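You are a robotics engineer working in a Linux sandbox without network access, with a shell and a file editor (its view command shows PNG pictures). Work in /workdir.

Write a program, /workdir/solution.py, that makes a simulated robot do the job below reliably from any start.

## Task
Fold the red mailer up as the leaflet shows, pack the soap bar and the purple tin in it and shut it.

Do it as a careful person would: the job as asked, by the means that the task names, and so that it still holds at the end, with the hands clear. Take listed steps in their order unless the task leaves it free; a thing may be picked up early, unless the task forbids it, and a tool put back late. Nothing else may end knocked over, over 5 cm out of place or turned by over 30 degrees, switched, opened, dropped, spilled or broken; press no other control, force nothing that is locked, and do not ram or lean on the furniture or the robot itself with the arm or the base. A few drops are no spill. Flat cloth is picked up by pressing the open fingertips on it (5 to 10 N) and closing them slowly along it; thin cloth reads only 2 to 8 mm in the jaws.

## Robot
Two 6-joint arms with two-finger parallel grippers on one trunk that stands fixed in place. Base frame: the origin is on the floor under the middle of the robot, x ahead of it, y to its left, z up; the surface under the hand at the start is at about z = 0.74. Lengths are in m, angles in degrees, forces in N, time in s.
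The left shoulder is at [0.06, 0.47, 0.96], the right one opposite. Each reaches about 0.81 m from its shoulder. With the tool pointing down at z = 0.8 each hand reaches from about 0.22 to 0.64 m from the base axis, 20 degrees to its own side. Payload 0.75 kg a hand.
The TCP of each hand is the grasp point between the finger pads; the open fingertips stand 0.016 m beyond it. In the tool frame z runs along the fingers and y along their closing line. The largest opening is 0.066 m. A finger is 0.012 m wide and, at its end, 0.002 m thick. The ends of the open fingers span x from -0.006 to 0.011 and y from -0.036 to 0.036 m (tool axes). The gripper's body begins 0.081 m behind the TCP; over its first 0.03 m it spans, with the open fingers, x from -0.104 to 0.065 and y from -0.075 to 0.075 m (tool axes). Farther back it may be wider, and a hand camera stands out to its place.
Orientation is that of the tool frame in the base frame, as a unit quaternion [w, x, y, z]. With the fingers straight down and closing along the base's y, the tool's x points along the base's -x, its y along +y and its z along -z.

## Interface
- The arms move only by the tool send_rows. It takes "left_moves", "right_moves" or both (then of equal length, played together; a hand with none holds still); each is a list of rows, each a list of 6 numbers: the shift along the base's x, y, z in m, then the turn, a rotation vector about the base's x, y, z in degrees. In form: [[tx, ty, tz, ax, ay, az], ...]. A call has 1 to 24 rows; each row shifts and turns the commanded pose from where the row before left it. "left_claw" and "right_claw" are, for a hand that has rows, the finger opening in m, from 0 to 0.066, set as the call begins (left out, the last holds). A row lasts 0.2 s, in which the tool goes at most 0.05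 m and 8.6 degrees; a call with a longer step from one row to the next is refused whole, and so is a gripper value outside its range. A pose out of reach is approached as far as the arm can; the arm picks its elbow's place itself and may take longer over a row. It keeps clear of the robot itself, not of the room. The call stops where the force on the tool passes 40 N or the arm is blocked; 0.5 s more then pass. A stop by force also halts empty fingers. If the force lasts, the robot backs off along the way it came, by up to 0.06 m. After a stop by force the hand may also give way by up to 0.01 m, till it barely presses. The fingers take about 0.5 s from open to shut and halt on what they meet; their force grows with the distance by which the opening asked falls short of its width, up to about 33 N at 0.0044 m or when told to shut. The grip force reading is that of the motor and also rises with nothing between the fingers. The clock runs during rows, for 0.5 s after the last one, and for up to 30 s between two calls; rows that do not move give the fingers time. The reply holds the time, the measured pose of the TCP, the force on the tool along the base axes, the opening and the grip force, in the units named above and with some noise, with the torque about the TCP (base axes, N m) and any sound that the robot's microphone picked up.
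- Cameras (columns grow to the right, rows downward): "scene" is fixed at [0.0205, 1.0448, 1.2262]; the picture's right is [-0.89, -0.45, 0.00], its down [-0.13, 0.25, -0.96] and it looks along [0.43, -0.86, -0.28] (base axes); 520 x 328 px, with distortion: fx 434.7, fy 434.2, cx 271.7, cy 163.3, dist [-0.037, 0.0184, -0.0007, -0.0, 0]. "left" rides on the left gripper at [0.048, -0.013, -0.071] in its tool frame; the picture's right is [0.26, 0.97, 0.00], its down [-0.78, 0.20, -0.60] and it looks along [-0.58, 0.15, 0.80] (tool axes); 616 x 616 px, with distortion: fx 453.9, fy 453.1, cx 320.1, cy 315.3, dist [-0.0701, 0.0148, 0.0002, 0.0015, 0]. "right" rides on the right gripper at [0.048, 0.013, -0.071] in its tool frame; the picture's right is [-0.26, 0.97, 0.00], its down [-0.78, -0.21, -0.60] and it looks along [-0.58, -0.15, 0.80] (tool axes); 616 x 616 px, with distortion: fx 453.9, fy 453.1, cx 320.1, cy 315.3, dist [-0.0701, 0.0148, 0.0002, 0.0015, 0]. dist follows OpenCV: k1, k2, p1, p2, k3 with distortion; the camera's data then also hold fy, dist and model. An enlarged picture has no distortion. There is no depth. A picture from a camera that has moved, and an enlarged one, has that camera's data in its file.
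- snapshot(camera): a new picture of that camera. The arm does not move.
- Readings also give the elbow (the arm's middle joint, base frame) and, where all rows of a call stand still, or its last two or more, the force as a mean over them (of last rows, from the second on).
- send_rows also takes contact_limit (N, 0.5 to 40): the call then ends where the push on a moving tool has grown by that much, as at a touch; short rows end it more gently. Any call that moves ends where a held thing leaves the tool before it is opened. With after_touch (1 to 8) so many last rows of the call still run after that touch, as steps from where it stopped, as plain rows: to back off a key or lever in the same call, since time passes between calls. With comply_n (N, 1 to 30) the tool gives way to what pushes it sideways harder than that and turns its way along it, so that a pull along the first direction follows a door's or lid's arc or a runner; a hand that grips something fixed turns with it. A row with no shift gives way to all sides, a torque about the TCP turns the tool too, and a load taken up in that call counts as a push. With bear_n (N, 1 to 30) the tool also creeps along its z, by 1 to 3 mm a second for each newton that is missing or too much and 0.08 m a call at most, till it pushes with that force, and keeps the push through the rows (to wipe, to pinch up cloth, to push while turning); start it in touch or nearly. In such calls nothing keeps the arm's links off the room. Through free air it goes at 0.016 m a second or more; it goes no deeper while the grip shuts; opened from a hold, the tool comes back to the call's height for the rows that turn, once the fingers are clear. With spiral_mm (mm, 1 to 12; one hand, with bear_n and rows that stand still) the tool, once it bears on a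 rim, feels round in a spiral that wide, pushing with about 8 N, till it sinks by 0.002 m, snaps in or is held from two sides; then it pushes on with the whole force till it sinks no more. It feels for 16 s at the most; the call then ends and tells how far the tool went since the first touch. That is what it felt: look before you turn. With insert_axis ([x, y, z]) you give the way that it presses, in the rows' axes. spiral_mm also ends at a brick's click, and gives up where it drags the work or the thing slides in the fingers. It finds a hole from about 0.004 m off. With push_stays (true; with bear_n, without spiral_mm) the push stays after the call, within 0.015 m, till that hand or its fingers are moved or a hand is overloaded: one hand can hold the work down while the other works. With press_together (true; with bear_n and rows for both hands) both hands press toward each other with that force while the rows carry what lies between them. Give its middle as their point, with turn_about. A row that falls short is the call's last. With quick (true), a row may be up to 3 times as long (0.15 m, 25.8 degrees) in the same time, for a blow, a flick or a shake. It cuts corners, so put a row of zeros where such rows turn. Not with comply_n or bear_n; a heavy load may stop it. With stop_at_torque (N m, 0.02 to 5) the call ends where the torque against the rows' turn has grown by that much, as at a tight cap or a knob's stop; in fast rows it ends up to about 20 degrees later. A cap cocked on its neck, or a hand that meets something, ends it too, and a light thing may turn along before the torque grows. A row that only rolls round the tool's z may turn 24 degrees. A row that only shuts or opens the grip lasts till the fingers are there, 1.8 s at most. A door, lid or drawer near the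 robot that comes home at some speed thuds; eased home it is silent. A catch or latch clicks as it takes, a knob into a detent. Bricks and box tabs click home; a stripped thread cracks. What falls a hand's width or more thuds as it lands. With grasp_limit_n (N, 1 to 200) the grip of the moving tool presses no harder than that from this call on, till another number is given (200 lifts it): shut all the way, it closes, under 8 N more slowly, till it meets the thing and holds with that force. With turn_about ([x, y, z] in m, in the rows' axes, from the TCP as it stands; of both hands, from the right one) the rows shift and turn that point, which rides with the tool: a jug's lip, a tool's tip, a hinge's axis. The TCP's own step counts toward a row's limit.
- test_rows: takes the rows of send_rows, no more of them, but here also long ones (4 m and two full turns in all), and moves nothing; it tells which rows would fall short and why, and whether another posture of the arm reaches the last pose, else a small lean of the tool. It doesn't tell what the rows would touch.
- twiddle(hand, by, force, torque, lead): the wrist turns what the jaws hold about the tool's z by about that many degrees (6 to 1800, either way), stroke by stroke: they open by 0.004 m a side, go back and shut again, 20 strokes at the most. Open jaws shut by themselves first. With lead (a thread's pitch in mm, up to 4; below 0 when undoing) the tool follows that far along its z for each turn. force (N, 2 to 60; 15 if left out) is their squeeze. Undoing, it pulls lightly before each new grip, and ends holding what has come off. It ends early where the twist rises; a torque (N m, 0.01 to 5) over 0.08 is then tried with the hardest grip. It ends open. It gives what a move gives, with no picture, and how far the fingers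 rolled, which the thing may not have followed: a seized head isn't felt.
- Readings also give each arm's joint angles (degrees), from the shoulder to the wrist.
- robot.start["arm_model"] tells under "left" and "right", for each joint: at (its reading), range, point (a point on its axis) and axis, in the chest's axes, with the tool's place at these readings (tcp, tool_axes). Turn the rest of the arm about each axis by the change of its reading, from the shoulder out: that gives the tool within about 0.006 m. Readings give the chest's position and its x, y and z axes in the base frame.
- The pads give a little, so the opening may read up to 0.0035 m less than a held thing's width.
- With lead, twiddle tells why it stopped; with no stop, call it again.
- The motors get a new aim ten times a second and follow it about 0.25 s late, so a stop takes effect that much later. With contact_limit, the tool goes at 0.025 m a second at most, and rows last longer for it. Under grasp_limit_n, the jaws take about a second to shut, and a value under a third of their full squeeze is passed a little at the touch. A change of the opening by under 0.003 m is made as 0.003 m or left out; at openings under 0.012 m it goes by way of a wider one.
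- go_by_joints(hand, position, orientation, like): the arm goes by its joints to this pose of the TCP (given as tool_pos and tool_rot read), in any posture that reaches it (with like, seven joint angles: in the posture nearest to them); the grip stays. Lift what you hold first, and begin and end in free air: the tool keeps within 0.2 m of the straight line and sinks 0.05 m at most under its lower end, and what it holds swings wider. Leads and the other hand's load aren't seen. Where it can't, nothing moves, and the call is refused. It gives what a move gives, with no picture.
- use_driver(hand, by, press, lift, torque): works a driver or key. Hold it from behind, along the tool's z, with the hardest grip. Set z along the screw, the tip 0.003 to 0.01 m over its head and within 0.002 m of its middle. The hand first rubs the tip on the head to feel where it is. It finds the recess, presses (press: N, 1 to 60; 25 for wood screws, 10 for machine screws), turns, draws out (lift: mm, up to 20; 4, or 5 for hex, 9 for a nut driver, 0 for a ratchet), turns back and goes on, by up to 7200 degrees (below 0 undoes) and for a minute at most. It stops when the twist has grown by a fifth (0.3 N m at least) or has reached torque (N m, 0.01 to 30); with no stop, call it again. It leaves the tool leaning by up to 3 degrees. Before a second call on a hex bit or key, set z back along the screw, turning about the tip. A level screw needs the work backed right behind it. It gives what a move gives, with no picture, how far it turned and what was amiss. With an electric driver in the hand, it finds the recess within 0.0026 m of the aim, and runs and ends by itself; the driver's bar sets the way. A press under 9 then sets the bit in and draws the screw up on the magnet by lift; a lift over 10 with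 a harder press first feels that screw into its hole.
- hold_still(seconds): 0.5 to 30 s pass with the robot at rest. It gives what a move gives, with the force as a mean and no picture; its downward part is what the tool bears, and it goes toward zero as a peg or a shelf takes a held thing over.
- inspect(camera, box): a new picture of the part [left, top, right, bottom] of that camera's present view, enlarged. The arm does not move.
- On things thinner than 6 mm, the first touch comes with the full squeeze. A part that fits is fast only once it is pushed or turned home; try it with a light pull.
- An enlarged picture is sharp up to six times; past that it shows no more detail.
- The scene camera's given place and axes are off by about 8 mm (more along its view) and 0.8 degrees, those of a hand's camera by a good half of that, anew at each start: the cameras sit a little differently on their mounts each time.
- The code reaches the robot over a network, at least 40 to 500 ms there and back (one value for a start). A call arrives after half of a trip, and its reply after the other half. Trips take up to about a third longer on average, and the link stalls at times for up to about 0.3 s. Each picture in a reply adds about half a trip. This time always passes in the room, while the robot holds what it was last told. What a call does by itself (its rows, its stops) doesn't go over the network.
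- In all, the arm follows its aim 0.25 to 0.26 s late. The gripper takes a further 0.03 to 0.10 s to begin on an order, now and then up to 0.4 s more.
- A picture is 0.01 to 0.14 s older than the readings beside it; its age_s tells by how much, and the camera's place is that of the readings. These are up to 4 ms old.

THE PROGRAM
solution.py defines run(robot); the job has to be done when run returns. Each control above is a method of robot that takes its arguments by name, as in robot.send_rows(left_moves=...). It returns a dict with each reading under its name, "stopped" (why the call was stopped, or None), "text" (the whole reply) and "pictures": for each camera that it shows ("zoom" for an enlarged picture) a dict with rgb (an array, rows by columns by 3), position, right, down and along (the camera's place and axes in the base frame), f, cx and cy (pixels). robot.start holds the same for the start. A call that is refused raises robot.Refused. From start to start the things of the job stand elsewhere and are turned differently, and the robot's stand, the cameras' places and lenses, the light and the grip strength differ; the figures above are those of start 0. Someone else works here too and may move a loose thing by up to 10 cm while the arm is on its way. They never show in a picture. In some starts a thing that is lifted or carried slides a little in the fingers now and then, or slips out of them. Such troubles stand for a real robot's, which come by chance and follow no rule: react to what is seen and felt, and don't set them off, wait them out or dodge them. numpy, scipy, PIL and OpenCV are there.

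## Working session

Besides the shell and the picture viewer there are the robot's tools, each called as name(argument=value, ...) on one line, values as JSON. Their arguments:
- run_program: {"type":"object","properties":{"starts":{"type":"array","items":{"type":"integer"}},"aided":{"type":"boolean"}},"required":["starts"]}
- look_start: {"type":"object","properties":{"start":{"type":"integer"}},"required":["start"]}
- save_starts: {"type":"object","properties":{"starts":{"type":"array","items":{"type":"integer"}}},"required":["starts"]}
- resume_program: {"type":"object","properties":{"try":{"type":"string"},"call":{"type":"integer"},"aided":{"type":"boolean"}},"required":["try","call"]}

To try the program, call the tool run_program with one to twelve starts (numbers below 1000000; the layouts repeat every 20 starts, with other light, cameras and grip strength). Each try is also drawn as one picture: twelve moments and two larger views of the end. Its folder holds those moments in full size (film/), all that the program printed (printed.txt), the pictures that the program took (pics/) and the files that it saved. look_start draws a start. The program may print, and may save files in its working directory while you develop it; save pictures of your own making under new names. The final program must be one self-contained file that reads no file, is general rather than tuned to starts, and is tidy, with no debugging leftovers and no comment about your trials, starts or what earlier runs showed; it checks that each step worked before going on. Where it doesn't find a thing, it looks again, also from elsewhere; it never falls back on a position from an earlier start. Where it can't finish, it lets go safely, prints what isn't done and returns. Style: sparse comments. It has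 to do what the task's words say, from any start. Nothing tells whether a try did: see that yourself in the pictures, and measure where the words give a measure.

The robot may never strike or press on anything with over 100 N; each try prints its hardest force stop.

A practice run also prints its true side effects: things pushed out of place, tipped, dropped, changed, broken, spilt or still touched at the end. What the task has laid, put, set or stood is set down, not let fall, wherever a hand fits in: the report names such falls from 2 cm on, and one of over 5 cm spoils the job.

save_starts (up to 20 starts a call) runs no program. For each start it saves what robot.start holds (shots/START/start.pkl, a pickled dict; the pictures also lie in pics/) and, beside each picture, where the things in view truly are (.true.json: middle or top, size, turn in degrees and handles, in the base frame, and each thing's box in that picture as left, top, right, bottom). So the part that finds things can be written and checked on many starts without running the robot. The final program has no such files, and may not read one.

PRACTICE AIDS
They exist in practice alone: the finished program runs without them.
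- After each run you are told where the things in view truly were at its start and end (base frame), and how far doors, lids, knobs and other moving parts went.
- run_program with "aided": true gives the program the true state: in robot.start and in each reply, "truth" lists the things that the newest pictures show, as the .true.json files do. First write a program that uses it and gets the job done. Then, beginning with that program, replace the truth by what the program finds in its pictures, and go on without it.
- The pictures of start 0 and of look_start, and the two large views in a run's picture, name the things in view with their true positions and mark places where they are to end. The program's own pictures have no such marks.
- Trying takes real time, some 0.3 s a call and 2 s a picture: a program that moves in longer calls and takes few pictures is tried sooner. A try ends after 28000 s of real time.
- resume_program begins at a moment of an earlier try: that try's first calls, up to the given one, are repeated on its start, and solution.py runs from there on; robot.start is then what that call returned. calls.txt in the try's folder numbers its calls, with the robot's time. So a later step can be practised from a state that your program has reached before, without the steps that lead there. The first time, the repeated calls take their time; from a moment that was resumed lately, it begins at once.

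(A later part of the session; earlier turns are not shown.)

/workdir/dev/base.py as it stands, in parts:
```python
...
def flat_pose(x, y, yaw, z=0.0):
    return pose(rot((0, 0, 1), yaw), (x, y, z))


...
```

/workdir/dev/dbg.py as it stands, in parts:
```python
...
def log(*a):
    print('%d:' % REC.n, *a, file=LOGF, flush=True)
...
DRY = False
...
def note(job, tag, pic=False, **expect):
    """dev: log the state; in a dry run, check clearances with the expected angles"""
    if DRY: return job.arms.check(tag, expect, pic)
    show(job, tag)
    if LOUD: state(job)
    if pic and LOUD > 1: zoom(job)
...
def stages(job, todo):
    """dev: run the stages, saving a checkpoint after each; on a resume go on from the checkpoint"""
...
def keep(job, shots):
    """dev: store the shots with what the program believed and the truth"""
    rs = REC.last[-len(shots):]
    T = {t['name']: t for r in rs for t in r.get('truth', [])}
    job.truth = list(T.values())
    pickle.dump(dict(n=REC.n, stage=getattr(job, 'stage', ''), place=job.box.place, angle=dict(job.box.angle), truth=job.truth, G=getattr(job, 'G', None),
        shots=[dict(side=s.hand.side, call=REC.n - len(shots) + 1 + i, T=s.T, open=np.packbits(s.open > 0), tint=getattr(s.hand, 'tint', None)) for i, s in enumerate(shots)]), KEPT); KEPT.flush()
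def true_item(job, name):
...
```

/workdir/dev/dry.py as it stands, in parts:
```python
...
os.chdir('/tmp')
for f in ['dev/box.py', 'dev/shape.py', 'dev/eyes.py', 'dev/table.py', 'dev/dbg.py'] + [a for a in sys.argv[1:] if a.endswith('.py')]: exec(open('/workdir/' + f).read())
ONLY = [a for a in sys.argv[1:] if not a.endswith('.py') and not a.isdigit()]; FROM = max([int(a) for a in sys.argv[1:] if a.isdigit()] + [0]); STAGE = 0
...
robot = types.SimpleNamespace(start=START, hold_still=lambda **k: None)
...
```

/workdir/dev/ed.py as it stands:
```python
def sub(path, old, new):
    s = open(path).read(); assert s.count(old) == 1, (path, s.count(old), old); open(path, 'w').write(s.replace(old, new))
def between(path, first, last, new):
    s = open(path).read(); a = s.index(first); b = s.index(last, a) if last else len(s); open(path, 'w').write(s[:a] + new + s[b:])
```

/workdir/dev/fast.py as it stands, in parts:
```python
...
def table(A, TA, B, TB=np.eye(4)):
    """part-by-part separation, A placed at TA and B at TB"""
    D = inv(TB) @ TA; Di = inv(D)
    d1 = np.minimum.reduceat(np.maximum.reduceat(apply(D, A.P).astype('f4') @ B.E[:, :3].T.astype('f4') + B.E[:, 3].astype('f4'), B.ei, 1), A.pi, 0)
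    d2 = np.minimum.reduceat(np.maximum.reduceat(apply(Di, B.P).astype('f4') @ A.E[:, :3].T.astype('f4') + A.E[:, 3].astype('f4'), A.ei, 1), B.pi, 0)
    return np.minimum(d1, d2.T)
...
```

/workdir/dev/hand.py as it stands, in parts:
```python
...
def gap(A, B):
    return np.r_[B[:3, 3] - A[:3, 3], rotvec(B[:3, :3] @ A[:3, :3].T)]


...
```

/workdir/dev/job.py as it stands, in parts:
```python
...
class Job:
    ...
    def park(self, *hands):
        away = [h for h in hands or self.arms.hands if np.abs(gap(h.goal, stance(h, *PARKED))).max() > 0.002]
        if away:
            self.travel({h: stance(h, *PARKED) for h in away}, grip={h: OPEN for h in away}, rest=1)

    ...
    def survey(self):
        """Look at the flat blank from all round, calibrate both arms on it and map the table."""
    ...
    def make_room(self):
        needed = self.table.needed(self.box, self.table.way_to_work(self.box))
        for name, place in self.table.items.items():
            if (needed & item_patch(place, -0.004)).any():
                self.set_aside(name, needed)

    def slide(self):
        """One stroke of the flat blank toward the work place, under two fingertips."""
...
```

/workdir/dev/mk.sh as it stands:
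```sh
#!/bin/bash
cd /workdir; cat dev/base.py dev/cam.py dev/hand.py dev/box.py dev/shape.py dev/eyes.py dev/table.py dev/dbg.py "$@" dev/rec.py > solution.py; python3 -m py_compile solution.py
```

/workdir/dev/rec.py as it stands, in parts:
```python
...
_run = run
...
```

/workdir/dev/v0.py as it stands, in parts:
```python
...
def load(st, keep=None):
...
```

View /workdir/pics/a.png

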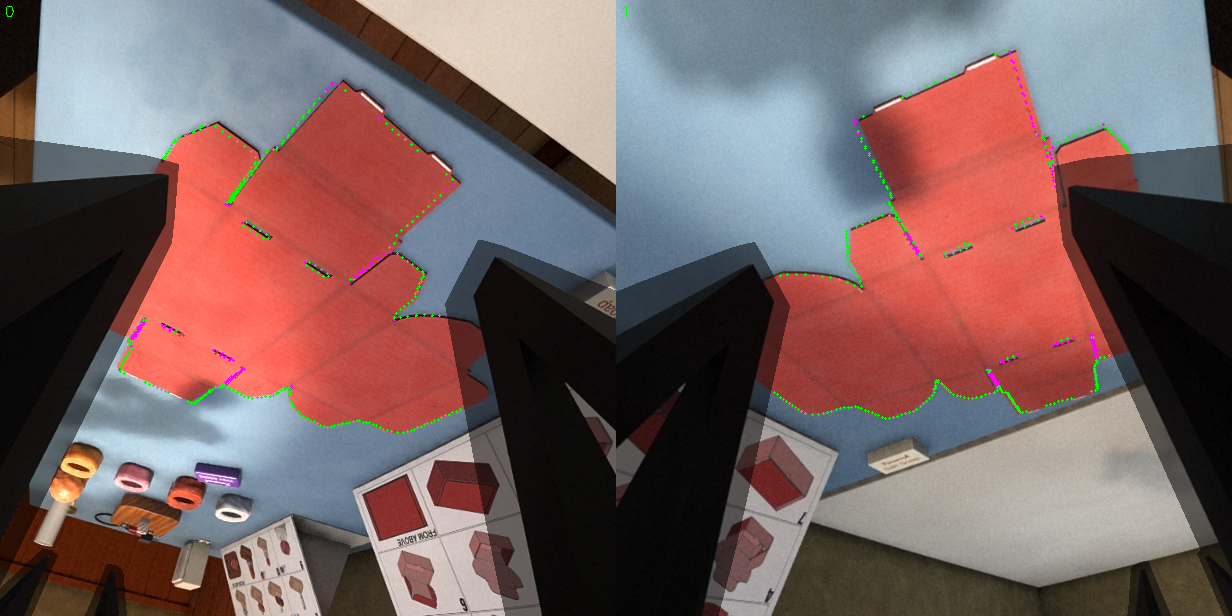

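```bash
cd /workdir && cat > dev/x1.py <<'EOF'

def run(robot):
    global JOB, LOUD
    LOUD = 1
    JOB = job = Job(robot); L, R = job.arms.hands
    def S(name, *fs):
        def stage():
            job.stage = name
            for f in fs: f()
        return stage
    def P(f, *a): return lambda: f(*a)
    def begin():
        if DRY:
            job.box.place = flat_pose(*WHERE, .74); job.table = pickle.load(open('/tmp/table0.pkl', 'rb'))[1]
            job.shots = lambda *a: []; job.in_place = lambda *a: True; job.holds = lambda h: True
            job.table.items = {'soap bar': flat_pose(.6, .2, 0, .74), 'purple tin': flat_pose(.6, -.3, 30, .74)}
            globals()['find_item'] = lambda shots, name, within: job.table.items[name]
            for k in ('checked', 'cheat'): globals()[k] = lambda *a: None
            job.park(); job.arms.trace = []
        else: job.survey(); job.look()
    def place():
        if DRY: return
        job.make_room()
        for _ in range(6):
            off = gap(job.box.place, job.table.work)
            if np.linalg.norm(off[:3]) < .005 and abs(off[5]) < np.radians(2.5): break
            job.park(); job.slide(); job.look()
    look = job.look
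    stages(job, [S('survey', begin), S('place', place), S('front', job.front, look), S('start wing', job.start_wing, look), S('lift back', job.lift_back, look),
        S('fold back', job.fold_back, look), S('ears R', P(job.ears, R), look), S('ears L', P(job.ears, L), look), S('stand', job.stand_walls, look),
        S('side L', P(job.lift_side, L), P(look, L), P(job.roll_side, L), look), S('side R', P(job.lift_side, R), P(look, R), P(job.roll_side, R), look),
        S('pack soap', P(job.pack, 'soap bar'), look), S('pack tin', P(job.pack, 'purple tin'), look),
        S('crease tuck', P(job.clamp, L), P(look, R), P(job.crease_tuck, R), P(look, R)), S('crease R', P(job.crease_wing, R), P(look, R)), S('wing R', P(job.fold_wing, R), P(job.unclamp, L), look),
        S('crease L', P(job.clamp, R), P(look, L), P(job.crease_wing, L), P(look, L)), S('wing L', P(job.fold_wing, L), P(look, L)), S('tuck', P(job.fold_tuck, L), P(job.unclamp, R), look), S('shut', job.shut, look),
    ])
    note(job, "end", True)
WHERE = eval(os.environ.get('WHERE', '(.365, 0, -7)'))
EOF
python3 - <<'EOF'
exec(open('dev/ed.py').read())
sub('dev/dbg.py', "    job.truth = list(T.values())\n", "    if LOUD and hasattr(job, 'G'): T = dict({t['name']: t for t in job.robot.snapshot(camera='scene').get('truth', [])}, **T); n -= 1\n    job.truth = list(T.values())\n".replace("; n -= 1", ""))
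sub('dev/dbg.py', "    rs = REC.last[-len(shots):]\n", "    rs = REC.last[-len(shots):]; n = REC.n\n")
sub('dev/dbg.py', "dict(n=REC.n, stage", "dict(n=n, stage")
sub('dev/dbg.py', "call=REC.n - len(shots) + 1 + i", "call=n - len(shots) + 1 + i")
EOF
time python3 dev/dry.py dev/job.py dev/x1.py 2>&1 | cut -c1-200 | grep -E 'MISS|lim|q5|dq|plat|hands|body (-|[0-9] )|table (-|[0-9] )|Error|line'
```

```text
in         r[F-1] l body 24 block-lW@1.0; l table 23 block-@1.0; hands 26 cam-rail@1.0 | q [68, 55, 60, -8, 63, -12]
at 6       r[F-2] l body 24 block-lW@1.0; l table 23 block-@1.0; hands 24 cam-rail@1.0 | q [68, 54, 60, -8, 64, -12]
at 16      r[F-2] l body 24 block-lW@1.0; l table 23 block-@1.0; hands 23 cam-rail@1.0 | q [68, 54, 60, -7, 65, -12]
at 28      r[F-2] l body 24 block-lW@1.0; l table 23 block-@1.0; hands 24 cam-rail@1.0 | q [67, 53, 59, -7, 67, -13]
at 42      r[F-2] l body 24 block-lW@1.0; l table 23 block-@1.0; hands 23 cam-rail@1.0 | q [66, 52, 58, -7, 68, -14]
down       r[F+3] l body 24 block-lW@0.2; l table 23 block-@0.2; r plat 18 rail-p@1.0 | q [68, 40, 90, -16, 39, -6]
under      r[F+3] l body 24 block-lW@1.0; l table 23 block-@1.0; r plat 22 rail-p@1.0 | q [68, 40, 90, -16, 39, -6]
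at 30      r[F-0] l body 24 block-lW@0.5; l table 23 block-@0.5; r plat 26 rail-p@0.5 | q [66, 39, 89, -12, 40, -4]
beside     l[lid-1 F+4] l body 9 rail-lFe@0.5; l table 29 rail-@0.0; r table 16 rail-@1.0 | q [18, 55, 73, 67, 64, 159]
under      l[F+4] l body 9 rail-lFe@0.5; r table 16 rail-@0.5 | q [21, 58, 68, 67, 63, 163]
pinched    l[F+4] r[rW-2] l body 9 rail-lFe@0.3; r table 20 rail-@0.3 | q [22, 53, 77, 66, 55, 156]
at 25      l[F+4] r[rW-3] l body 9 rail-lFe@0.3 | q [24, 42, 92, 79, 43, 130]
at 50      l[F+4] r[rW-7] l body 9 rail-lFe@0.2 | q [27, 33, 110, 111, 41, 79]
at 75      l[F+4] r[rW-6] l body 9 rail-lFe@0.2 | q [32, 30, 123, 137, 50, 34]
at 97      l[F+4] r[rW-2] l body 9 rail-lFe@0.2; r body 24 block-rt2@1.0; r table 26 block-@1.0 | q [38, 32, 132, 152, 63, 1]
back       l[F+4] r[rW-7] l body 9 rail-lFe@0.1; r body 30 block-rt2@0.1 | q [28, 32, 114, 119, 43, 66]
off        l[F+4] l body 9 rail-lFe@0.2 | q [23, 25, 122, 114, 46, 66]
at 118     l[lT+4] r[lid+2] l body 4 cam-lW@1.0; l table 24 block-@0.3 | q [33, 50, 73, 51, 76, -118]
at 130     l[lT+4] r[lid+1] l body 9 cam-lW@0.5; l table 24 block-@0.5 | q [34, 49, 76, 52, 74, -120]
back       l[lT+4] r[B+3 lid+0] l body 5 cam-lW@0.4; l table 24 block-@0.1 | q [26, 53, 75, 68, 73, -104]
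at 140     r[rBe-7 rW+0 B+4] l body 22 rail-lW@0.5; r body 0 rail-rW@1.0; r table 19 cam-@1.0 | q [39, 39, 116, 131, 39, -121]
at 152     r[B-2 lid+6 rBe-8 rW-4] l body 22 rail-lW@1.0; r body -6 rail-rW@1.0; r table 16 rail-@1.0 | q [40, 40, 114, 133, 39, -120]
off        r[rBe+1 rW+2] l body 22 rail-lW@0.1; r body 4 rail-rW@0.1; r table 21 cam-@0.1 | q [20, 23, 128, 91, 48, -120]
beside     l body 22 rail-lW@0.1; r plat 22 cam-p@0.9 | q [48, 26, 134, 124, 29, -80]
at 152     r[F+1 rFe-8] l body 22 rail-lW@1.0; r body 9 block-rW@1.0; r table 21 rail-@1.0 | q [44, 36, 115, 104, 37, -34]
beside     l body 23 rail-lW@0.0; r body 2 rail-rW@0.7 | q [25, 53, 74, 54, 64, -110]
at 45      l[lBe+2] l body 27 block-lW@0.4; l table 24 cam-@1.0; r body 2 rail-rW@0.2 | q [26, 45, 96, 71, 55, -114]
at 90      l[lBe-0] l body 22 cam-lI@1.0; l table 24 cam-@0.3; r body 2 rail-rW@0.3 | q [30, 42, 103, 86, 50, -110]
at 120     l[lBe-4] l body 11 block-lW@1.0; l table 23 cam-@1.0; r body 2 rail-rW@0.5 | q [33, 42, 104, 96, 46, -107]
at 140     l[lBe-7 B+4 lW+5] l body 3 block-lW@1.0; l table 19 cam-@1.0; r body 2 rail-rW@0.5 | q [34, 43, 104, 102, 44, -105]
at 152     l[B-2 lid+6 lBe-8 lW+1] l body -2 block-lW@1.0; l table 16 rail-@1.0; r body 2 rail-rW@1.0 | q [35, 44, 103, 104, 43, -104]
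off        l[lBe+1] l body 6 block-lW@0.1; l table 21 cam-@0.1; r body 2 rail-rW@0.1 | q [17, 33, 107, 70, 59, -109]
beside     r body 2 rail-rW@0.1 | q [37, 29, 127, 89, 37, -67]
at 45      l[lFe-0] l table 29 rail-@0.5; r body 2 rail-rW@0.2 | q [32, 34, 114, 77, 43, -47]
at 90      l[lFe+1] l body 28 block-lW@1.0; r body 2 rail-rW@0.5 | q [34, 37, 108, 75, 46, -34]
at 120     l[lFe-4] l body 14 block-lW@1.0; r body 2 rail-rW@0.5 | q [36, 38, 106, 77, 47, -28]
at 140     l[lFe-7] l body 8 block-lW@1.0; l table 25 rail-@1.0; r body 2 rail-rW@1.0 | q [37, 39, 106, 79, 47, -25]
at 152     l[F+1 lFe-8] l body 8 block-lW@1.0; l table 21 rail-@1.0; r body 2 rail-rW@1.0 | q [38, 40, 106, 81, 47, -25]
off        l[lFe+1] l body 10 block-lW@0.1; l table 27 rail-@0.1; r body 2 rail-rW@0.1 | q [22, 24, 115, 63, 54, -33]
beside     l[lT+4] l table 24 block-@0.7; r body 4 rail-rW@0.0; r plat 17 rail-p@1.0 | q [66, 32, 99, -6, 31, 5]
at 85      l[lT+4] r[F-4] l table 24 block-@0.5; r plat 28 rail-p@0.5 | q [63, 32, 97, -4, 33, 1]
back       l[lT+4] r[F+2] l table 24 block-@0.5; r plat 28 rail-p@1.0 | q [64, 32, 98, -5, 33, 3]
astride    l[lT+4] r[rW+2] l table 24 block-@0.0; r body 8 block-tuck@0.4; r plat 26 rail-p@0.0 | q [35, 28, 127, 142, 49, 21]
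at 94      l[lI-1] r body 10 rail-lid@0.5; hands 12 f-1-cam@1.0 | q [38, 29, 105, 72, 42, -24]
back       l[lI-0] r body 10 rail-lid@0.2; hands 25 f-1-cam@0.2 | q [30, 28, 113, 75, 46, -36]
roll 3.5   l[lFe+3 lBe+3 lO+1 lT+5 lI-0] l body 4 block-lW@1.0 | q [42, 33, 102, 44, 32, 1]
roll 4.0   l[lFe+2 lBe+3 lO+1 lI-1] l body 6 block-lW@0.3; l dq -15 -@1.0 | q [50, 32, 102, 5, 26, 41]
roll 4.5   l[lFe+2 lBe+3 lO+1 lI-1] l body 7 block-lid@1.0 | q [53, 33, 101, -7, 26, 53]
roll 5.0   l[lFe+3 lBe+3 lO+1 lI-1] l body -2 block-lid@1.0 | q [55, 34, 99, -16, 29, 62]
roll 6.0   l[lFe+3 lBe+3 lO+1 lI-1] l body -7 block-lid@1.0 | q [56, 36, 98, -22, 30, 67]
pinch      l[lFe+0 lBe+0 lO-2 lT+4 lI+4] l body -4 block-lid@0.5 | q [58, 38, 96, -30, 36, 74]
pinch      l[lFe+2 lBe+2 lO+0 lT+4] l body -0 block-lid@1.0 | q [58, 37, 96, -30, 36, 74]
pinch      l[lFe+2 lBe+2 lO+0 lT+4 lI+1] l body -0 block-lid@1.0 | q [58, 37, 97, -30, 36, 74]
pinch      l[lFe-3 lBe-1 lO-5 lT-1 lI-5] l body -0 block-lid@1.0 | q [58, 37, 97, -30, 35, 74]
ease 8     l[lFe-3 lBe-1 lO-5 lT-0 lI-5] l body -1 block-lid@1.0 | q [58, 37, 97, -30, 35, 74]
open       l body -1 block-lid@1.0 | q
off        l body 0 block-tuck@0.2 | q [60, 27, 99, -26, 43, 70]
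at 94      r[rI-1] l body 10 rail-lid@0.5; hands 12 cam-f+1@1.0 | q [43, 24, 115, 89, 28, -28]
back       r[rI-0] l body 10 rail-lid@0.2; hands 25 cam-f+1@0.2 | q [36, 22, 126, 99, 34, -46]
roll 3.0   r[rFe+3 rBe+3 rO+2 rT+4 rI-0] l body 10 rail-lid@1.0; r body 13 block-rW@1.0; r dq -15 -@1.0 | q [42, 30, 115, 88, 26, -31]
alone      r[rFe+3 rBe+3 rO+2 rT+4 rI-0] l body 10 rail-lid@0.0; r body 13 block-rW@0.0; r dq -15 -@0.0 | q [31, -1, 115, 14, 60, -50]
roll 3.5   r[rFe+3 rBe+3 rO+1 rT+5 rI-0] r body 4 block-rW@1.0; r dq -18 -@1.0 | q [47, 29, 110, 44, 20, 16]
roll 4.0   r[rFe+2 rBe+3 rO+1 rI-1] r body 6 block-rW@0.3; r dq -21 -@0.3 | q [55, 30, 104, -11, 25, 73]
roll 4.5   r[rFe+2 rBe+3 rO+1 rI-1] r body 7 block-lid@1.0 | q [57, 32, 102, -20, 29, 82]
roll 5.0   r[rFe+3 rBe+3 rO+1 rI-1] r body -2 block-lid@1.0 | q [59, 34, 100, -25, 33, 86]
roll 6.0   r[rFe+3 rBe+3 rO+1 rI-1] r body -7 block-lid@1.0 | q [60, 37, 97, -27, 36, 89]
pinch      r[rFe+0 rBe+0 rO-2 rT+4 rI+4] r body -4 block-lid@0.5 | q [62, 39, 94, -30, 44, 90]
pinch      r[rFe+2 rBe+2 rO+0 rT+4] r body -0 block-lid@1.0 | q [62, 38, 94, -31, 43, 90]
pinch      r[rFe+2 rBe+2 rO+0 rT+4 rI+1] r body -0 block-lid@1.0 | q [61, 38, 95, -31, 43, 90]
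pinch      r[rFe-3 rBe-1 rO-5 rT-1 rI-5] r body -0 block-lid@1.0 | q [61, 38, 95, -31, 43, 90]
ease 8     r[rFe-3 rBe-1 rO-5 rT-0 rI-5] r body -1 block-lid@1.0 | q [61, 38, 95, -31, 42, 91]
open       r body -1 block-lid@1.0 | q
off        r body 0 block-tuck@0.2 | q [64, 29, 96, -27, 51, 87]
at 56      l[lFe-3 lO-5 lT-3 lI-5] r[rW-4] r dq -19 -@0.4 | q [52, 18, 107, -23, 27, 45]
clamp      r[rFe-3 rO-5 rT-3 rI-5] r body 12 cam-rW@1.0; r plat 20 block-p@1.0 | q
astride    r[rFe-3 rO-5 rT-3 rI-5] r body 12 cam-rW@0.1; r plat 20 block-p@0.1 | q [31, 33, 86, 43, 57, -88]
at 28      l[lW-4] r[rFe-3 rO-5 rT-3 rI-5] r body 12 cam-rW@0.2; r plat 20 block-p@0.2 | q [37, 24, 100, 39, 34, -59]
at 56      l[lW-4] r[rFe-3 rO-5 rT-3 rI-5] r body 12 cam-rW@0.2; r plat 20 block-p@0.2; l dq -16 -@1.0 | q [47, 21, 103, 0, 25, 8]
at 85      l[lW-3 tuck-4] r[rFe-3 rO-5 rT-3 rI-5] l body 29 rail-tuck@1.0; r body 12 cam-rW@0.2; r plat 20 block-p@0.2 | q [56, 27, 92, -28, 43, 61]
back       l[tuck-1 lW-4] r[rFe-3 rO-5 rT-3 rI-5] r body 12 cam-rW@0.2; r plat 20 block-p@0.2; l dq -17 -@1.0 | q [44, 21, 103, 13, 25, -12]
off        r[rFe-3 rO-5 rT-3 rI-5] l dq -17 -@0.2; r body 12 cam-rW@0.2; r plat 20 block-p@0.2 | q [43, 11, 107, 12, 30, -11]
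behind     r[rFe-3 rO-5 rT-3 rI-5] r body 12 cam-rW@0.0; r plat 20 block-p@0.0 | q [21, 45, 93, 91, 73, -130]
at 65      r[rFe-3 rO-5 rT-3 rI-5] l[lW-1] r body 12 cam-rW@0.5; r plat 20 block-p@0.5 | q [24, 43, 98, 94, 71, -133]
at 90      l[lW-2 lid+4] r[rFe-3 rO-5 rT-3 rI-5] r body 12 cam-rW@0.5; r plat 20 block-p@0.5 | q [26, 43, 98, 96, 70, -133]
at 110     l[lid+3 lW-3] r[rFe-3 rO-5 rT-3 rI-5] r body 12 cam-rW@1.0; r plat 20 block-p@1.0 | q [27, 43, 97, 97, 69, -132]
at 130     l[lid+3 lW-4] r[rFe-3 rO-5 rT-3 rI-5] r body 12 cam-rW@1.0; r plat 20 block-p@1.0 | q [28, 44, 95, 97, 68, -131]
at 143     l[lid+3 lW-4] r[rFe-3 rO-5 rT-3 rI-5] r body 12 cam-rW@1.0; r plat 20 block-p@1.0 | q [29, 45, 93, 97, 68, -130]
at 152     l[lid+3 lW-4] r[rFe-3 rO-5 rT-3 rI-5] r body 12 cam-rW@1.0; r plat 20 block-p@1.0 | q [29, 45, 92, 97, 67, -130]
back 132   l[lid+3 lW-4] r[rFe-3 rO-5 rT-3 rI-5] r body 12 cam-rW@1.0; r plat 20 block-p@1.0 | q [29, 44, 95, 97, 68, -131]
back 106   l[lid+3 lW-3] r[rFe-3 rO-5 rT-3 rI-5] r body 12 cam-rW@1.0; r plat 20 block-p@1.0 | q [27, 43, 97, 96, 69, -132]
back 76    l[lid+4 lW+2] r[rFe-3 rO-5 rT-3 rI-5] r body 12 cam-rW@0.5; r plat 20 block-p@0.5 | q [25, 43, 98, 95, 71, -133]
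off        r[rFe-3 rO-5 rT-3 rI-5] r body 12 cam-rW@0.2; r plat 20 block-p@0.2 | q [17, 39, 102, 89, 75, -133]
behind     r[rFe-3 rO-5 rT-3 rI-5] r body 12 cam-rW@0.0; r plat 20 block-p@0.0 | q [39, 41, 56, 34, 72, 116]
at 65      r[rFe-3 rO-5 rT-3 rI-5] l[tuck-1] r body 12 cam-rW@0.5; r plat 20 block-p@0.5 | q [40, 38, 65, 35, 67, 114]
at 90      l[tuck-2 lid+4] r[rFe-3 rO-5 rT-3 rI-5] r body 12 cam-rW@0.5; r plat 20 block-p@0.5 | q [40, 37, 69, 36, 64, 112]
at 108     l[lid+5 tuck-4] r[rFe-3 rO-5 rT-3 rI-5] r body 12 cam-rW@1.0; r plat 20 block-p@1.0 | q [40, 38, 70, 36, 63, 111]
at 125     l[lid+4 tuck-4] r[rFe-3 rO-5 rT-3 rI-5] r body 12 cam-rW@1.0; r plat 20 block-p@1.0 | q [40, 39, 70, 37, 62, 110]
back 108   l[lid+5 tuck-4] r[rFe-3 rO-5 rT-3 rI-5] r body 12 cam-rW@1.0; r plat 20 block-p@1.0 | q [40, 38, 70, 36, 63, 111]
back 87    l[lid+5 tuck-2] r[rFe-3 rO-5 rT-3 rI-5] r body 12 cam-rW@1.0; r plat 20 block-p@1.0 | q [40, 37, 68, 36, 64, 112]
back 62    l[tuck+2] r[rFe-3 rO-5 rT-3 rI-5] r body 12 cam-rW@0.5; r plat 20 block-p@0.5 | q [40, 38, 65, 35, 67, 114]
off        r[rFe-3 rO-5 rT-3 rI-5] r body 12 cam-rW@0.2; r plat 20 block-p@0.2 | q [36, 33, 63, 34, 74, 114]
behind     l[F-1] r body 12 cam-rW@0.0; r plat 20 block-p@0.0 | q [50, 40, 63, 12, 62, -37]
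guide 73   l[F-1] r[lid-1 tuck-1] hands 16 rail-block@1.0 | q [69, 34, 96, -52, 29, 21]
upright    l[F-1] r[lid-1 tuck+2] hands 18 rail-block@0.2 | q [58, 37, 82, 11, 45, -32]
real	0m32.718s
user	0m32.503s
sys	0m0.410s
```

```bash
cd /workdir && dev/mk.sh dev/job.py dev/x1.py
```

```text
(no output)
```

run_program(starts=[2,0], aided=true)

```text
start 2: the program crashed; ended at 654 s after 550 calls; force stops 0; side effects: gift box left side is still touched; gift box right dust is still touched; picture: runs/052_start2/film.png
truly, at the start (base frame, m): red mailer middle [0.362, -0.052, 0.741], turned -157.0 degrees; soap bar middle [0.376, 0.127, 0.749], turned -100.0 degrees; red mailer inside top [0.364, -0.056, 0.743], turned -157.0 degrees; purple tin middle [0.483, -0.405, 0.749], turned -154.0 degrees; red mailer right lid wing middle [0.336, -0.24, 0.741], turned to 0.0 degrees (shut 90.0, open 0.0); red mailer lid middle [0.425, -0.201, 0.741], turned to -0.0 degrees (shut 90.0, open 0.0); red mailer right back ear middle [0.294, -0.169, 0.741], turned to 0.0 degrees (shut 90.0, open 0.0); red mailer back wall middle [0.394, -0.128, 0.741], turned to -0.0 degrees (shut 90.0, open 0.0); red mailer front wall middle [0.331, 0.022, 0.741], turned to 0.0 degrees (shut 90.0, open 0.0); red mailer tuck flap middle [0.455, -0.271, 0.741], turned to -0.0 degrees (shut 90.0, open 0.0); red mailer left front ear middle [0.431, 0.064, 0.741], turned to -0.0 degrees (shut 90.0, open 0.0); red mailer right outer wall middle [0.255, -0.098, 0.741], turned to -0.0 degrees (shut 90.0, open 0.0); red mailer right wall top middle [0.227, -0.11, 0.741], turned to 0.0 degrees (shut 90.0, open 0.0); red mailer left lid wing middle [0.515, -0.164, 0.741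], turned to 0.0 degrees (shut 90.0, open 0.0); red mailer right inner wall middle [0.199, -0.122, 0.741], turned to 0.0 degrees (shut 90.0, open 0.0); red mailer left outer wall middle [0.469, -0.007, 0.741], turned to -0.0 degrees (shut 90.0, open 0.0)
truly, at the end (base frame, m): red mailer middle [0.392, -0.019, 0.742], turned -93.0 degrees; soap bar middle [0.613, 0.17, 0.749], turned 180.0 degrees; red mailer inside top [0.396, -0.019, 0.743], turned -93.0 degrees; purple tin middle [0.483, -0.405, 0.749], turned -154.0 degrees; red mailer left wall top middle [0.399, 0.128, 0.741], turned to 0.8 degrees (shut 90.0, open 0.0); red mailer left outer wall middle [0.398, 0.097, 0.741], turned to -0.1 degrees (shut 90.0, open 0.0); red mailer left inner wall middle [0.401, 0.158, 0.742], turned to 0.2 degrees (shut 90.0, open 0.0); red mailer right back ear middle [0.443, -0.106, 0.777], turned to 90.4 degrees (shut 90.0, open 0.0); red mailer left front ear middle [0.365, 0.066, 0.769], turned to 93.3 degrees (shut 90.0, open 0.0); red mailer right lid wing middle [0.515, -0.121, 0.821], turned to 16.9 degrees (shut 90.0, open 0.0); red mailer left back ear middle [0.452, 0.062, 0.777], turned to 91.2 degrees (shut 90.0, open 0.0); red mailer right outer wall middle [0.386, -0.135, 0.742], turned to 0.0 degrees (shut 90.0, open 0.0); red mailer right wall top middle [0.384, -0.166, 0.742], turned to 1.3 degrees (shut 90.0, open 0.0); red mailer right inner wall middle [0.383, -0.196, 0.743], turned to 1.3 degrees (shut 90.0, open 0.0); red mailer right front ear middle [0.336, -0.124, 0.768], turned to 11.5 degrees (shut 90.0, open 0.0); red mailer back wall middle [0.465, -0.023, 0.761], turned to 44.8 degrees (shut 90.0, open 0.0)
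truly, parts that move: red mailer right lid wing turns from 90 (shut) to 0 (open) degrees: 0 at the start, 0 to 58.1 on the way, 16.9 at the end; red mailer lid turns from 90 (shut) to 0 (open) degrees: -0 at the start, -0 to 4.6 on the way, 0.6 at the end; red mailer right back ear turns from 90 (shut) to 0 (open) degrees: 0 at the start, -31 to 152.6 on the way, 90.4 at the end; red mailer back wall turns from 90 (shut) to 0 (open) degrees: -0 at the start, -0 to 149 on the way, 44.8 at the end; red mailer front wall turns from 90 (shut) to 0 (open) degrees: 0 at the start, 0 to 146.7 on the way, 87.6 at the end; red mailer tuck flap turns from 90 (shut) to 0 (open) degrees: -0 at the start, -0 to 0.2 on the way, 0.2 at the end; red mailer left front ear turns from 90 (shut) to 0 (open) degrees: -0 at the start, -27.9 to 157.6 on the way, 93.3 at the end; red mailer right outer wall turns from 90 (shut) to 0 (open) degrees: -0 at the start, -3.2 to 1.7 on the way, 0 at the end
e_as_main
  File "<frozen runpy>", line 88, in _run_code
  File "solution.py", line 1855, in run
    _run(REC)
    ~~~~^^^^^
  File "solution.py", line 1815, in run
    stages(job, [S('survey', begin), S('place', place), S('front', job.front, look), S('start wing', job.start_wing, look), S('lift back', job.lift_back, look),
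    ~~~~~~^^^^^^^^^^^^^^^^^^^^^^^^^^^^^^^^^^^^^^^^^^^^^^^^^^^^^^^^^^^^^^^^^^^^^^^^^^^^^^^^^^^^^^^^^^^^^^^^^^^^^^^^^^^^^^^^^^^^^^^^^^^^^^^^^^^^^^^^^^^^^^^^^^^^^^
        S('fold back', job.fold_back, look), S('ears R', P(job.ears, R), look), S('ears L', P(job.ears, L), look), S('stand', job.stand_walls, look),
        ^^^^^^^^^^^^^^^^^^^^^^^^^^^^^^^^^^^^^^^^^^^^^^^^^^^^^^^^^^^^^^^^^^^^^^^^^^^^^^^^^^^^^^^^^^^^^^^^^^^^^^^^^^^^^^^^^^^^^^^^^^^^^^^^^^^^^^^^^^^^^
    ...<3 lines>...
        S('crease L', P(job.clamp, R), P(look, L), P(job.crease_wing, L), P(look, L)), S('wing L', P(job.fold_wing, L), P(look, L)), S('tuck', P(job.fold_tuck, L), P(job.unclamp, R), look), S('shut', job.shut, look),
        ^^^^^^^^^^^^^^^^^^^^^^^^^^^^^^^^^^^^^^^^^^^^^^^^^^^^^^^^^^^^^^^^^^^^^^^^^^^^^^^^^^^^^^^^^^^^^^^^^^^^^^^^^^^^^^^^^^^^^^^^^^^^^^^^^^^^^^^^^^^^^^^^^^^^^^^^^^^^^^^^^^^^^^^^^^^^^^^^^^^^^^^^^^^^^^^^^^^^^^^^^^^^^^^^
    ])
    ^^
  File "solution.py", line 1037, in stages
    f()
    ~^^
  File "solution.py", line 1795, in stage
    for f in fs: f()
                 ~^^
  File "solution.py", line 1563, in stand_walls
    self.travel({hand: shifted(start, -start[:3, 2] * 0.06)}, grip={hand: OPEN})
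    ~~~~~~~~~~~^^^^^^^^^^^^^^^^^^^^^^^^^^^^^^^^^^^^^^^^^^^^^^^^^^^^^^^^^^^^^^^^^
  File "solution.py", line 1135, in travel
    self.arms.move(paths, free=True, **dict(dict(speed=0.22), **how))
    ~~~~~~~~~~~~~~^^^^^^^^^^^^^^^^^^^^^^^^^^^^^^^^^^^^^^^^^^^^^^^^^^^
  File "solution.py", line 343, in move
    self.play(plan, dict({h.side + '_claw': float(w) for h, w in grip.items()}, **extra))
    ~~~~~~~~~^^^^^^^^^^^^^^^^^^^^^^^^^^^^^^^^^^^^^^^^^^^^^^^^^^^^^^^^^^^^^^^^^^^^^^^^^^^^
  File "solution.py", line 352, in play
    rows = {h.side + '_moves': [h.row(*step) for step in steps[:24]] for h, steps in plan.items()}
                                ~~~~~^^^^^^^
  File "solution.py", line 292, in row
    raise Trouble('the %s hand cannot reach %s' % (self.side, np.round(goal[:3, 3], 3)))
<run_path>.Trouble: the right hand cannot reach [ 0.6 -0.2  0.8]

start 0: the program crashed; ended at 574 s after 458 calls; force stops 0; side effects: gift box left side is still touched; picture: runs/052_start0/film.png
truly, at the start (base frame, m): red mailer middle [0.385, -0.067, 0.741], turned -121.0 degrees; soap bar middle [0.564, 0.173, 0.749], turned 92.0 degrees; red mailer inside top [0.388, -0.069, 0.743], turned -121.0 degrees; purple tin middle [0.601, -0.363, 0.749], turned 20.0 degrees; red mailer right lid wing middle [0.473, -0.235, 0.741], turned to 0.0 degrees (shut 90.0, open 0.0); red mailer right back ear middle [0.397, -0.202, 0.741], turned to 0.0 degrees (shut 90.0, open 0.0); red mailer right inner wall middle [0.293, -0.218, 0.741], turned to 0.0 degrees (shut 90.0, open 0.0); red mailer right wall top middle [0.308, -0.192, 0.741], turned to 0.0 degrees (shut 90.0, open 0.0); pink salt slab middle [0.42, -0.486, 0.753], turned -94.0 degrees; red mailer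 lid middle [0.523, -0.152, 0.741], turned to -0.0 degrees (shut 90.0, open 0.0); red mailer right outer wall middle [0.324, -0.166, 0.741], turned to -0.0 degrees (shut 90.0, open 0.0); red salt slab middle [0.515, -0.486, 0.753], turned -86.0 degrees; red mailer tuck flap middle [0.588, -0.191, 0.741], turned to -0.0 degrees (shut 90.0, open 0.0); red mailer back wall middle [0.455, -0.11, 0.741], turned to -0.0 degrees (shut 90.0, open 0.0); orange salt slab middle [0.33, -0.484, 0.753], turned -94.0 degrees; white salt slab middle [0.605, -0.488, 0.753], turned -86.0 degrees
truly, at the end (base frame, m): red mailer middle [0.424, 0.006, 0.742], turned -83.0 degrees; soap bar middle [0.585, 0.221, 0.749], turned 179.0 degrees; red mailer inside top [0.428, 0.007, 0.743], turned -83.0 degrees; purple tin middle [0.601, -0.363, 0.749], turned 20.0 degrees; red mailer left wall top middle [0.408, 0.152, 0.742], turned to 1.3 degrees (shut 90.0, open 0.0); red mailer left outer wall middle [0.411, 0.121, 0.741], turned to -0.1 degrees (shut 90.0, open 0.0); red mailer left front ear middle [0.362, 0.108, 0.767], turned to 6.6 degrees (shut 90.0, open 0.0); red mailer left inner wall middle [0.404, 0.182, 0.743], turned to 1.3 degrees (shut 90.0, open 0.0); red mailer left back ear middle [0.453, 0.094, 0.773], turned to 91.6 degrees (shut 90.0, open 0.0); red mailer right front ear middle [0.361, -0.095, 0.769], turned to -69.7 degrees (shut 90.0, open 0.0); red mailer front wall middle [0.372, 0.0, 0.769], turned to 92.8 degrees (shut 90.0, open 0.0); red mailer left lid wing middle [0.495, 0.112, 0.846], turned to 0.1 degrees (shut 90.0, open 0.0); red mailer right back ear middle [0.472, -0.073, 0.773], turned to 91.2 degrees (shut 90.0, open 0.0); red mailer back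 wall middle [0.485, 0.013, 0.768], turned to 74.9 degrees (shut 90.0, open 0.0); red mailer right lid wing middle [0.509, -0.08, 0.848], turned to 25.2 degrees (shut 90.0, open 0.0); red mailer right outer wall middle [0.438, -0.109, 0.742], turned to -0.0 degrees (shut 90.0, open 0.0)
truly, parts that move: red mailer right lid wing turns from 90 (shut) to 0 (open) degrees: 0 at the start, 0 to 54.6 on the way, 25.2 at the end; red mailer right back ear turns from 90 (shut) to 0 (open) degrees: 0 at the start, -39.3 to 154 on the way, 91.2 at the end; red mailer right inner wall turns from 90 (shut) to 0 (open) degrees: 0 at the start, 0 to 0.3 on the way, 0.1 at the end; red mailer right wall top turns from 90 (shut) to 0 (open) degrees: 0 at the start, -0.2 to 0.3 on the way, 0.3 at the end; red mailer lid turns from 90 (shut) to 0 (open) degrees: -0 at the start, -0.5 to 6.7 on the way, -0.2 at the end; red mailer right outer wall turns from 90 (shut) to 0 (open) degrees: -0 at the start, -0 to 2 on the way, -0 at the end; red mailer tuck flap turns from 90 (shut) to 0 (open) degrees: -0 at the start, -0 to -0 on the way, 0 at the end; red mailer back wall turns from 90 (shut) to 0 (open) degrees: -0 at the start, -0 to 151 on the way, 74.9 at the end
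e_as_main
  File "<frozen runpy>", line 88, in _run_code
  File "solution.py", line 1855, in run
    _run(REC)
    ~~~~^^^^^
  File "solution.py", line 1815, in run
    stages(job, [S('survey', begin), S('place', place), S('front', job.front, look), S('start wing', job.start_wing, look), S('lift back', job.lift_back, look),
    ~~~~~~^^^^^^^^^^^^^^^^^^^^^^^^^^^^^^^^^^^^^^^^^^^^^^^^^^^^^^^^^^^^^^^^^^^^^^^^^^^^^^^^^^^^^^^^^^^^^^^^^^^^^^^^^^^^^^^^^^^^^^^^^^^^^^^^^^^^^^^^^^^^^^^^^^^^^^
        S('fold back', job.fold_back, look), S('ears R', P(job.ears, R), look), S('ears L', P(job.ears, L), look), S('stand', job.stand_walls, look),
        ^^^^^^^^^^^^^^^^^^^^^^^^^^^^^^^^^^^^^^^^^^^^^^^^^^^^^^^^^^^^^^^^^^^^^^^^^^^^^^^^^^^^^^^^^^^^^^^^^^^^^^^^^^^^^^^^^^^^^^^^^^^^^^^^^^^^^^^^^^^^^
    ...<3 lines>...
        S('crease L', P(job.clamp, R), P(look, L), P(job.crease_wing, L), P(look, L)), S('wing L', P(job.fold_wing, L), P(look, L)), S('tuck', P(job.fold_tuck, L), P(job.unclamp, R), look), S('shut', job.shut, look),
        ^^^^^^^^^^^^^^^^^^^^^^^^^^^^^^^^^^^^^^^^^^^^^^^^^^^^^^^^^^^^^^^^^^^^^^^^^^^^^^^^^^^^^^^^^^^^^^^^^^^^^^^^^^^^^^^^^^^^^^^^^^^^^^^^^^^^^^^^^^^^^^^^^^^^^^^^^^^^^^^^^^^^^^^^^^^^^^^^^^^^^^^^^^^^^^^^^^^^^^^^^^^^^^^^
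    ])
    ^^
  File "solution.py", line 1037, in stages
    f()
    ~^^
  File "solution.py", line 1795, in stage
    for f in fs: f()
                 ~^^
  File "solution.py", line 1563, in stand_walls
    self.travel({hand: shifted(start, -start[:3, 2] * 0.06)}, grip={hand: OPEN})
    ~~~~~~~~~~~^^^^^^^^^^^^^^^^^^^^^^^^^^^^^^^^^^^^^^^^^^^^^^^^^^^^^^^^^^^^^^^^^
  File "solution.py", line 1135, in travel
    self.arms.move(paths, free=True, **dict(dict(speed=0.22), **how))
    ~~~~~~~~~~~~~~^^^^^^^^^^^^^^^^^^^^^^^^^^^^^^^^^^^^^^^^^^^^^^^^^^^
  File "solution.py", line 343, in move
    self.play(plan, dict({h.side + '_claw': float(w) for h, w in grip.items()}, **extra))
    ~~~~~~~~~^^^^^^^^^^^^^^^^^^^^^^^^^^^^^^^^^^^^^^^^^^^^^^^^^^^^^^^^^^^^^^^^^^^^^^^^^^^^
  File "solution.py", line 352, in play
    rows = {h.side + '_moves': [h.row(*step) for step in steps[:24]] for h, steps in plan.items()}
                                ~~~~~^^^^^^^
  File "solution.py", line 292, in row
    raise Trouble('the %s hand cannot reach %s' % (self.side, np.round(goal[:3, 3], 3)))
<run_path>.Trouble: the right hand cannot reach [ 0.6 -0.1  0.8]
```

```bash
cd /workdir; python3 - <<'EOF'
exec(open('dev/ed.py').read())
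sub('dev/rec.py', "    _run(REC)", "    try: _run(REC)\n    except Exception:\n        import traceback; log(traceback.format_exc()[-1500:])")
EOF
cat > dev/lk.sh <<'EOF'
#!/bin/bash
# lk.sh RUNDIR: only looks, checkpoints and oddities
grep -E 'LOOK|====|MOVED|item |aside|slide|Error|Trouble|click|good views|STEP|stopped|force' /workdir/runs/$1/log.txt | sed -E 's/ \?[A-Za-z,]*$//; s/==== checkpoint after stage/ck/' | cut -c1-${W:-170}
EOF
chmod +x dev/lk.sh; dev/lk.sh 052_start2; dev/lk.sh 052_start0; cat dev/lg.sh
```

```text
38: good views [9, 12] [-1.2  0.1 -0.4  1.3  2.6  2.5] [ 1.1 -0.  -0.1 -0.2 -2.2 -0.5]
41: LOOK (0.364 -0.047) -66.2 moved (0.0 0.0) -0.0 
41: ck 0
48: item soap bar was (0.3750 0.1313 0.7400) 81 seen (0.3753 0.1313 0.7400) 81 true (0.3754 0.1323 0.7400) -99
54: item soap bar was (0.3753 0.1313 0.7400) 81 seen (0.3760 0.1315 0.7400) 82 true (0.3754 0.1323 0.7400) -99
62: aside soap bar (0.608 0.178 0.740) 0.0
78: slide ['(-81 55 3)', '(135 -45 3)'] cost 0.001 (0.390 -0.020) -36.58322465391218
103: LOOK (0.389 -0.023) -45.4 moved (0.9 -3.0) -8.8 
103: slide ['(-28 116 3)', '(28 -116 3)'] cost 0.001 (0.365 -0.000) -6.999999999999993
130: LOOK (0.387 0.002) -20.0 moved (21.2 5.1) -13.0 
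130: slide ['(28 116 3)', '(28 -116 3)'] cost 0.000 (0.365 -0.000) -6.9999999999999885
155: LOOK (0.383 0.002) -15.4 moved (17.1 4.6) -8.4 
155: slide ['(-28 50 3)', '(-25 -176 3)'] cost 0.000 (0.365 -0.000) -6.9999999999999885
180: LOOK (0.374 -0.001) -9.7 moved (8.8 -0.3) -2.7 
180: slide ['(28 116 3)', '(-28 -116 3)'] cost 0.000 (0.365 -0.000) -6.999999999999993
202: LOOK (0.369 -0.001) -9.0 moved (4.2 -0.3) -2.0 
202: ck 1
275: LOOK (0.372 -0.002) -7.1 moved (3.3 -1.0) 1.9 F=87 lFe=-13 rFe=-13
275: ck 2
316: LOOK (0.375 -0.004) -6.5 moved (3.2 -1.2) 0.6 F=87 lFe=-13 rFe=-13 rW=30
316: ck 3
359: LOOK (0.377 -0.009) -7.2 moved (2.5 -4.9) -0.7 lFe=-13 rFe=-13 rW=27
359: ck 4
406: LOOK (0.375 -0.010) -8.2 moved (-1.9 -0.9) -1.0 lFe=-13 rFe=-13 rBe=-14 rW=26
406: ck 5
462: LOOK (0.391 -0.011) -2.2 moved (15.8 0.5) 6.0 lFe=-13 lBe=-14 rFe=12 rBe=90 rW=26
462: ck 6
522: LOOK (0.391 -0.012) -2.2 moved (0.4 -0.6) -0.0 lFe=93 lBe=91 rFe=12 rBe=90 rW=26
522: ck 7
534: MOVED?
38: good views [11, 12] [ 0.3  0.2 -0.5 -0.3 -0.8 -1.8] [ 0.6 -0.2  0.1 -1.5 -1.4  3.1]
41: LOOK (0.389 -0.068) -31.2 moved (0.0 -0.0) -0.0 
41: ck 0
46: item soap bar was (0.5670 0.1723 0.7400) 91 seen (0.5688 0.1718 0.7400) 92 true (0.5679 0.1727 0.7400) 92
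52: item soap bar was (0.5688 0.1718 0.7400) 92 seen (0.5688 0.1720 0.7400) 92 true (0.5679 0.1727 0.7400) 92
58: aside soap bar (0.592 0.218 0.740) 0.0
72: slide ['(-28 50 3)', '(25 -176 3)'] cost 0.000 (0.367 -0.000) -6.9999999999999885
99: LOOK (0.376 -0.004) -10.9 moved (9.6 -2.7) -3.9 
99: slide ['(-25 176 3)', '(-28 -50 3)'] cost 0.000 (0.367 -0.000) -7.000000000000008
123: LOOK (0.366 -0.001) -7.9 moved (-1.3 -1.4) -0.9 
123: ck 1
194: LOOK (0.367 -0.001) -6.9 moved (1.6 0.9) 1.0 lFe=-33 rFe=-33
194: ck 2
234: LOOK (0.368 -0.002) -6.9 moved (0.5 -1.0) -0.0 lFe=-33 rFe=-33 rW=28
234: ck 3
276: LOOK (0.368 -0.001) -5.9 moved (0.6 0.4) 1.0 lFe=-33 rFe=-33 rW=27
276: ck 4
286: MOVED?
322: LOOK (0.367 -0.001) -5.9 moved (-1.4 0.5) -0.0 lFe=-33 lBe=-18 rFe=-33 rBe=-18 rW=25
322: ck 5
378: LOOK (0.410 0.008) 14.1 moved (42.6 12.9) 20.0 lFe=-33 lBe=-18 rFe=-70 rW=25
378: ck 6
437: LOOK (0.429 0.006) 7.1 moved (17.2 -6.7) -7.0 lFe=7 lBe=92 rFe=-70 rBe=91 rW=25
437: ck 7
441: MOVED?
446: MOVED?
#!/bin/bash
# lg.sh FROM TO: compact log of the last run between call numbers
cd /workdir; R=${3:-$(ls -d runs/* | tail -1)}; awk -F: -v a=${1:-0} -v b=${2:-99999} '$1>=a && $1<=b' $R/log.txt | grep -v ': go' | sed 's/ ?.*//; s/ goal / g/; s/^\([0-9]*\):       box ([^)]*)/\1: box/; s/ tilt 0//; s/ box (-\?0 -\?0) -\?0\.[0-4]//; s/  */ /g' | cut -c1-${W:-190}; grep -A22 Traceback $R/printed.txt | tail -2
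```

```bash
cd /workdir && grep LOOK runs/052_start0/log.txt | tail -7 | cut -c1-200; W=150 dev/lg.sh 123 194 runs/052_start0
```

```text
123: LOOK (0.366 -0.001) -7.9 moved (-1.3 -1.4) -0.9  ?F,B,lid,tuck,lW
194: LOOK (0.367 -0.001) -6.9 moved (1.6 0.9) 1.0 lFe=-33 rFe=-33 ?F,B,lid,tuck,lW
234: LOOK (0.368 -0.002) -6.9 moved (0.5 -1.0) -0.0 lFe=-33 rFe=-33 rW=28 ?F,B,lid,tuck,lW
276: LOOK (0.368 -0.001) -5.9 moved (0.6 0.4) 1.0 lFe=-33 rFe=-33 rW=27 ?F,B,lid,tuck
322: LOOK (0.367 -0.001) -5.9 moved (-1.4 0.5) -0.0 lFe=-33 lBe=-18 rFe=-33 rBe=-18 rW=25 ?F,B,lid,tuck
378: LOOK (0.410 0.008) 14.1 moved (42.6 12.9) 20.0 lFe=-33 lBe=-18 rFe=-70 rW=25 ?F,B,lid,rBe
437: LOOK (0.429 0.006) 7.1 moved (17.2 -6.7) -7.0 lFe=7 lBe=92 rFe=-70 rBe=91 rW=25 ?F,B,lid,tuck
123: LOOK (0.366 -0.001) -7.9 moved (-1.3 -1.4) -0.9 
123: ==== checkpoint after stage 1
126: in place? share 0.68 n 269 off 1.3
132: in place? share 0.70 n 220 off 1.3
137: over | l (28 52 6) e(-0 2 -0) F(-0 3 27) w0.0 | r (-82 27 10) e(0 1 0) F(-2 -0 -2) w65.9 
138: box -8.0 moved (0 0) -0.1 
141: down r (-114.5 25.4 3.4) g(-114 26 3) F (1 5 2) w66 
143: in r (-109.1 23.3 4.1) g(-108 26 2) F (-16 -3 1) w66 
145: at 6 r (-108.0 24.0 9.6) g(-106 26 9) F (-15 -7 -3) w66 box (1 1) -0.5 F=7 
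147: at 16 r (-107.8 24.1 11.4) g(-104 26 18) F (-14 0 -4) w66 box (1 1) -0.5 F=9 
149: at 28 r (-102.6 22.5 26.1) g(-100 26 28) F (-15 -2 -1) w66 box (2 0) 0.1 F=25 
151: at 42 r (-91.6 22.9 42.1) g(-93 26 39) F (-11 -3 3) w66 box (2 0) 0.1 F=47 
153: box -7.8 moved (2 0) 0.1 F=51
154: off | l (28 53 6) e(0 3 0) F(-1 0 16) w0.0 | r (-67 23 47) e(-0 -3 -1) F(1 2 -2) w65.9 
155: box -7.8 moved (2 0) 0.1 F=25
163: down r (-110.4 -20.0 5.1) g(-110 -21 4) F (-0 2 -2) w66 box (2 0) 0.1 F=25 
165: under r (-100.5 -21.6 6.0) g(-106 -21 4) F (0 1 -3) w66 box (2 0) 0.1 F=25 
167: at 30 r (-94.8 -21.7 14.3) g(-99 -20 14) F (-2 0 -3) w66 box (2 0) 0.1 F=34 
169: at 50 r (-87.7 -22.1 24.7) g(-88 -20 29) F (-4 -0 -4) w66 box (2 0) 0.1 F=49 
171: at 70 r (-73.0 -21.8 35.6) g(-72 -20 39) F (-3 1 -4) w66 box (2 0) 0.1 F=70 
173: at 95 r (-54.9 -21.9 40.4) g(-53 -22 44) F (-3 5 -4) w66 box (2 0) 0.4 F=91 
175: at 120 r (-36.3 -22.6 38.3) g(-35 -22 39) F (-5 2 1) w66 box (2 0) 0.8 F=119 
177: at 135 r (-26.7 -23.0 32.6) g(-26 -22 33) F (-5 2 2) w66 box (2 0) 0.8 F=134 
179: at 142 r (-24.6 -22.9 30.9) g(-22 -22 29) F (-6 -2 6) w66 box (2 0) 0.8 F=137 lFe=-4 rFe=-4 
181: hard r (-21.5 -22.6 27.4) g(-20 -22 26) F (-12 -9 14) w66 box (3 0) 0.8 F=144 lFe=-20 rFe=-20 
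183: hard r (-19.8 -22.8 25.4) g(-20 -22 26) F (-10 -2 15) w66 box (3 0) 0.8 F=148 lFe=-33 rFe=-33 
185: box -7.1 moved (3 0) 0.8 F=156 lFe=-61 rFe=-61
187: off | l (29 53 6) e(1 3 0) F(0 1 33) w0.0 | r (-15 -54 103) e(1 -0 1) F(3 3 -1) w65.9 
188: box -7.1 moved (3 0) 0.8 F=93 lFe=-33 rFe=-33
194: LOOK (0.367 -0.001) -6.9 moved (1.6 0.9) 1.0 lFe=-33 rFe=-33
194: ==== checkpoint after stage 2
  File "solution.py", line 1795, in stage
    for f in fs: f()
```

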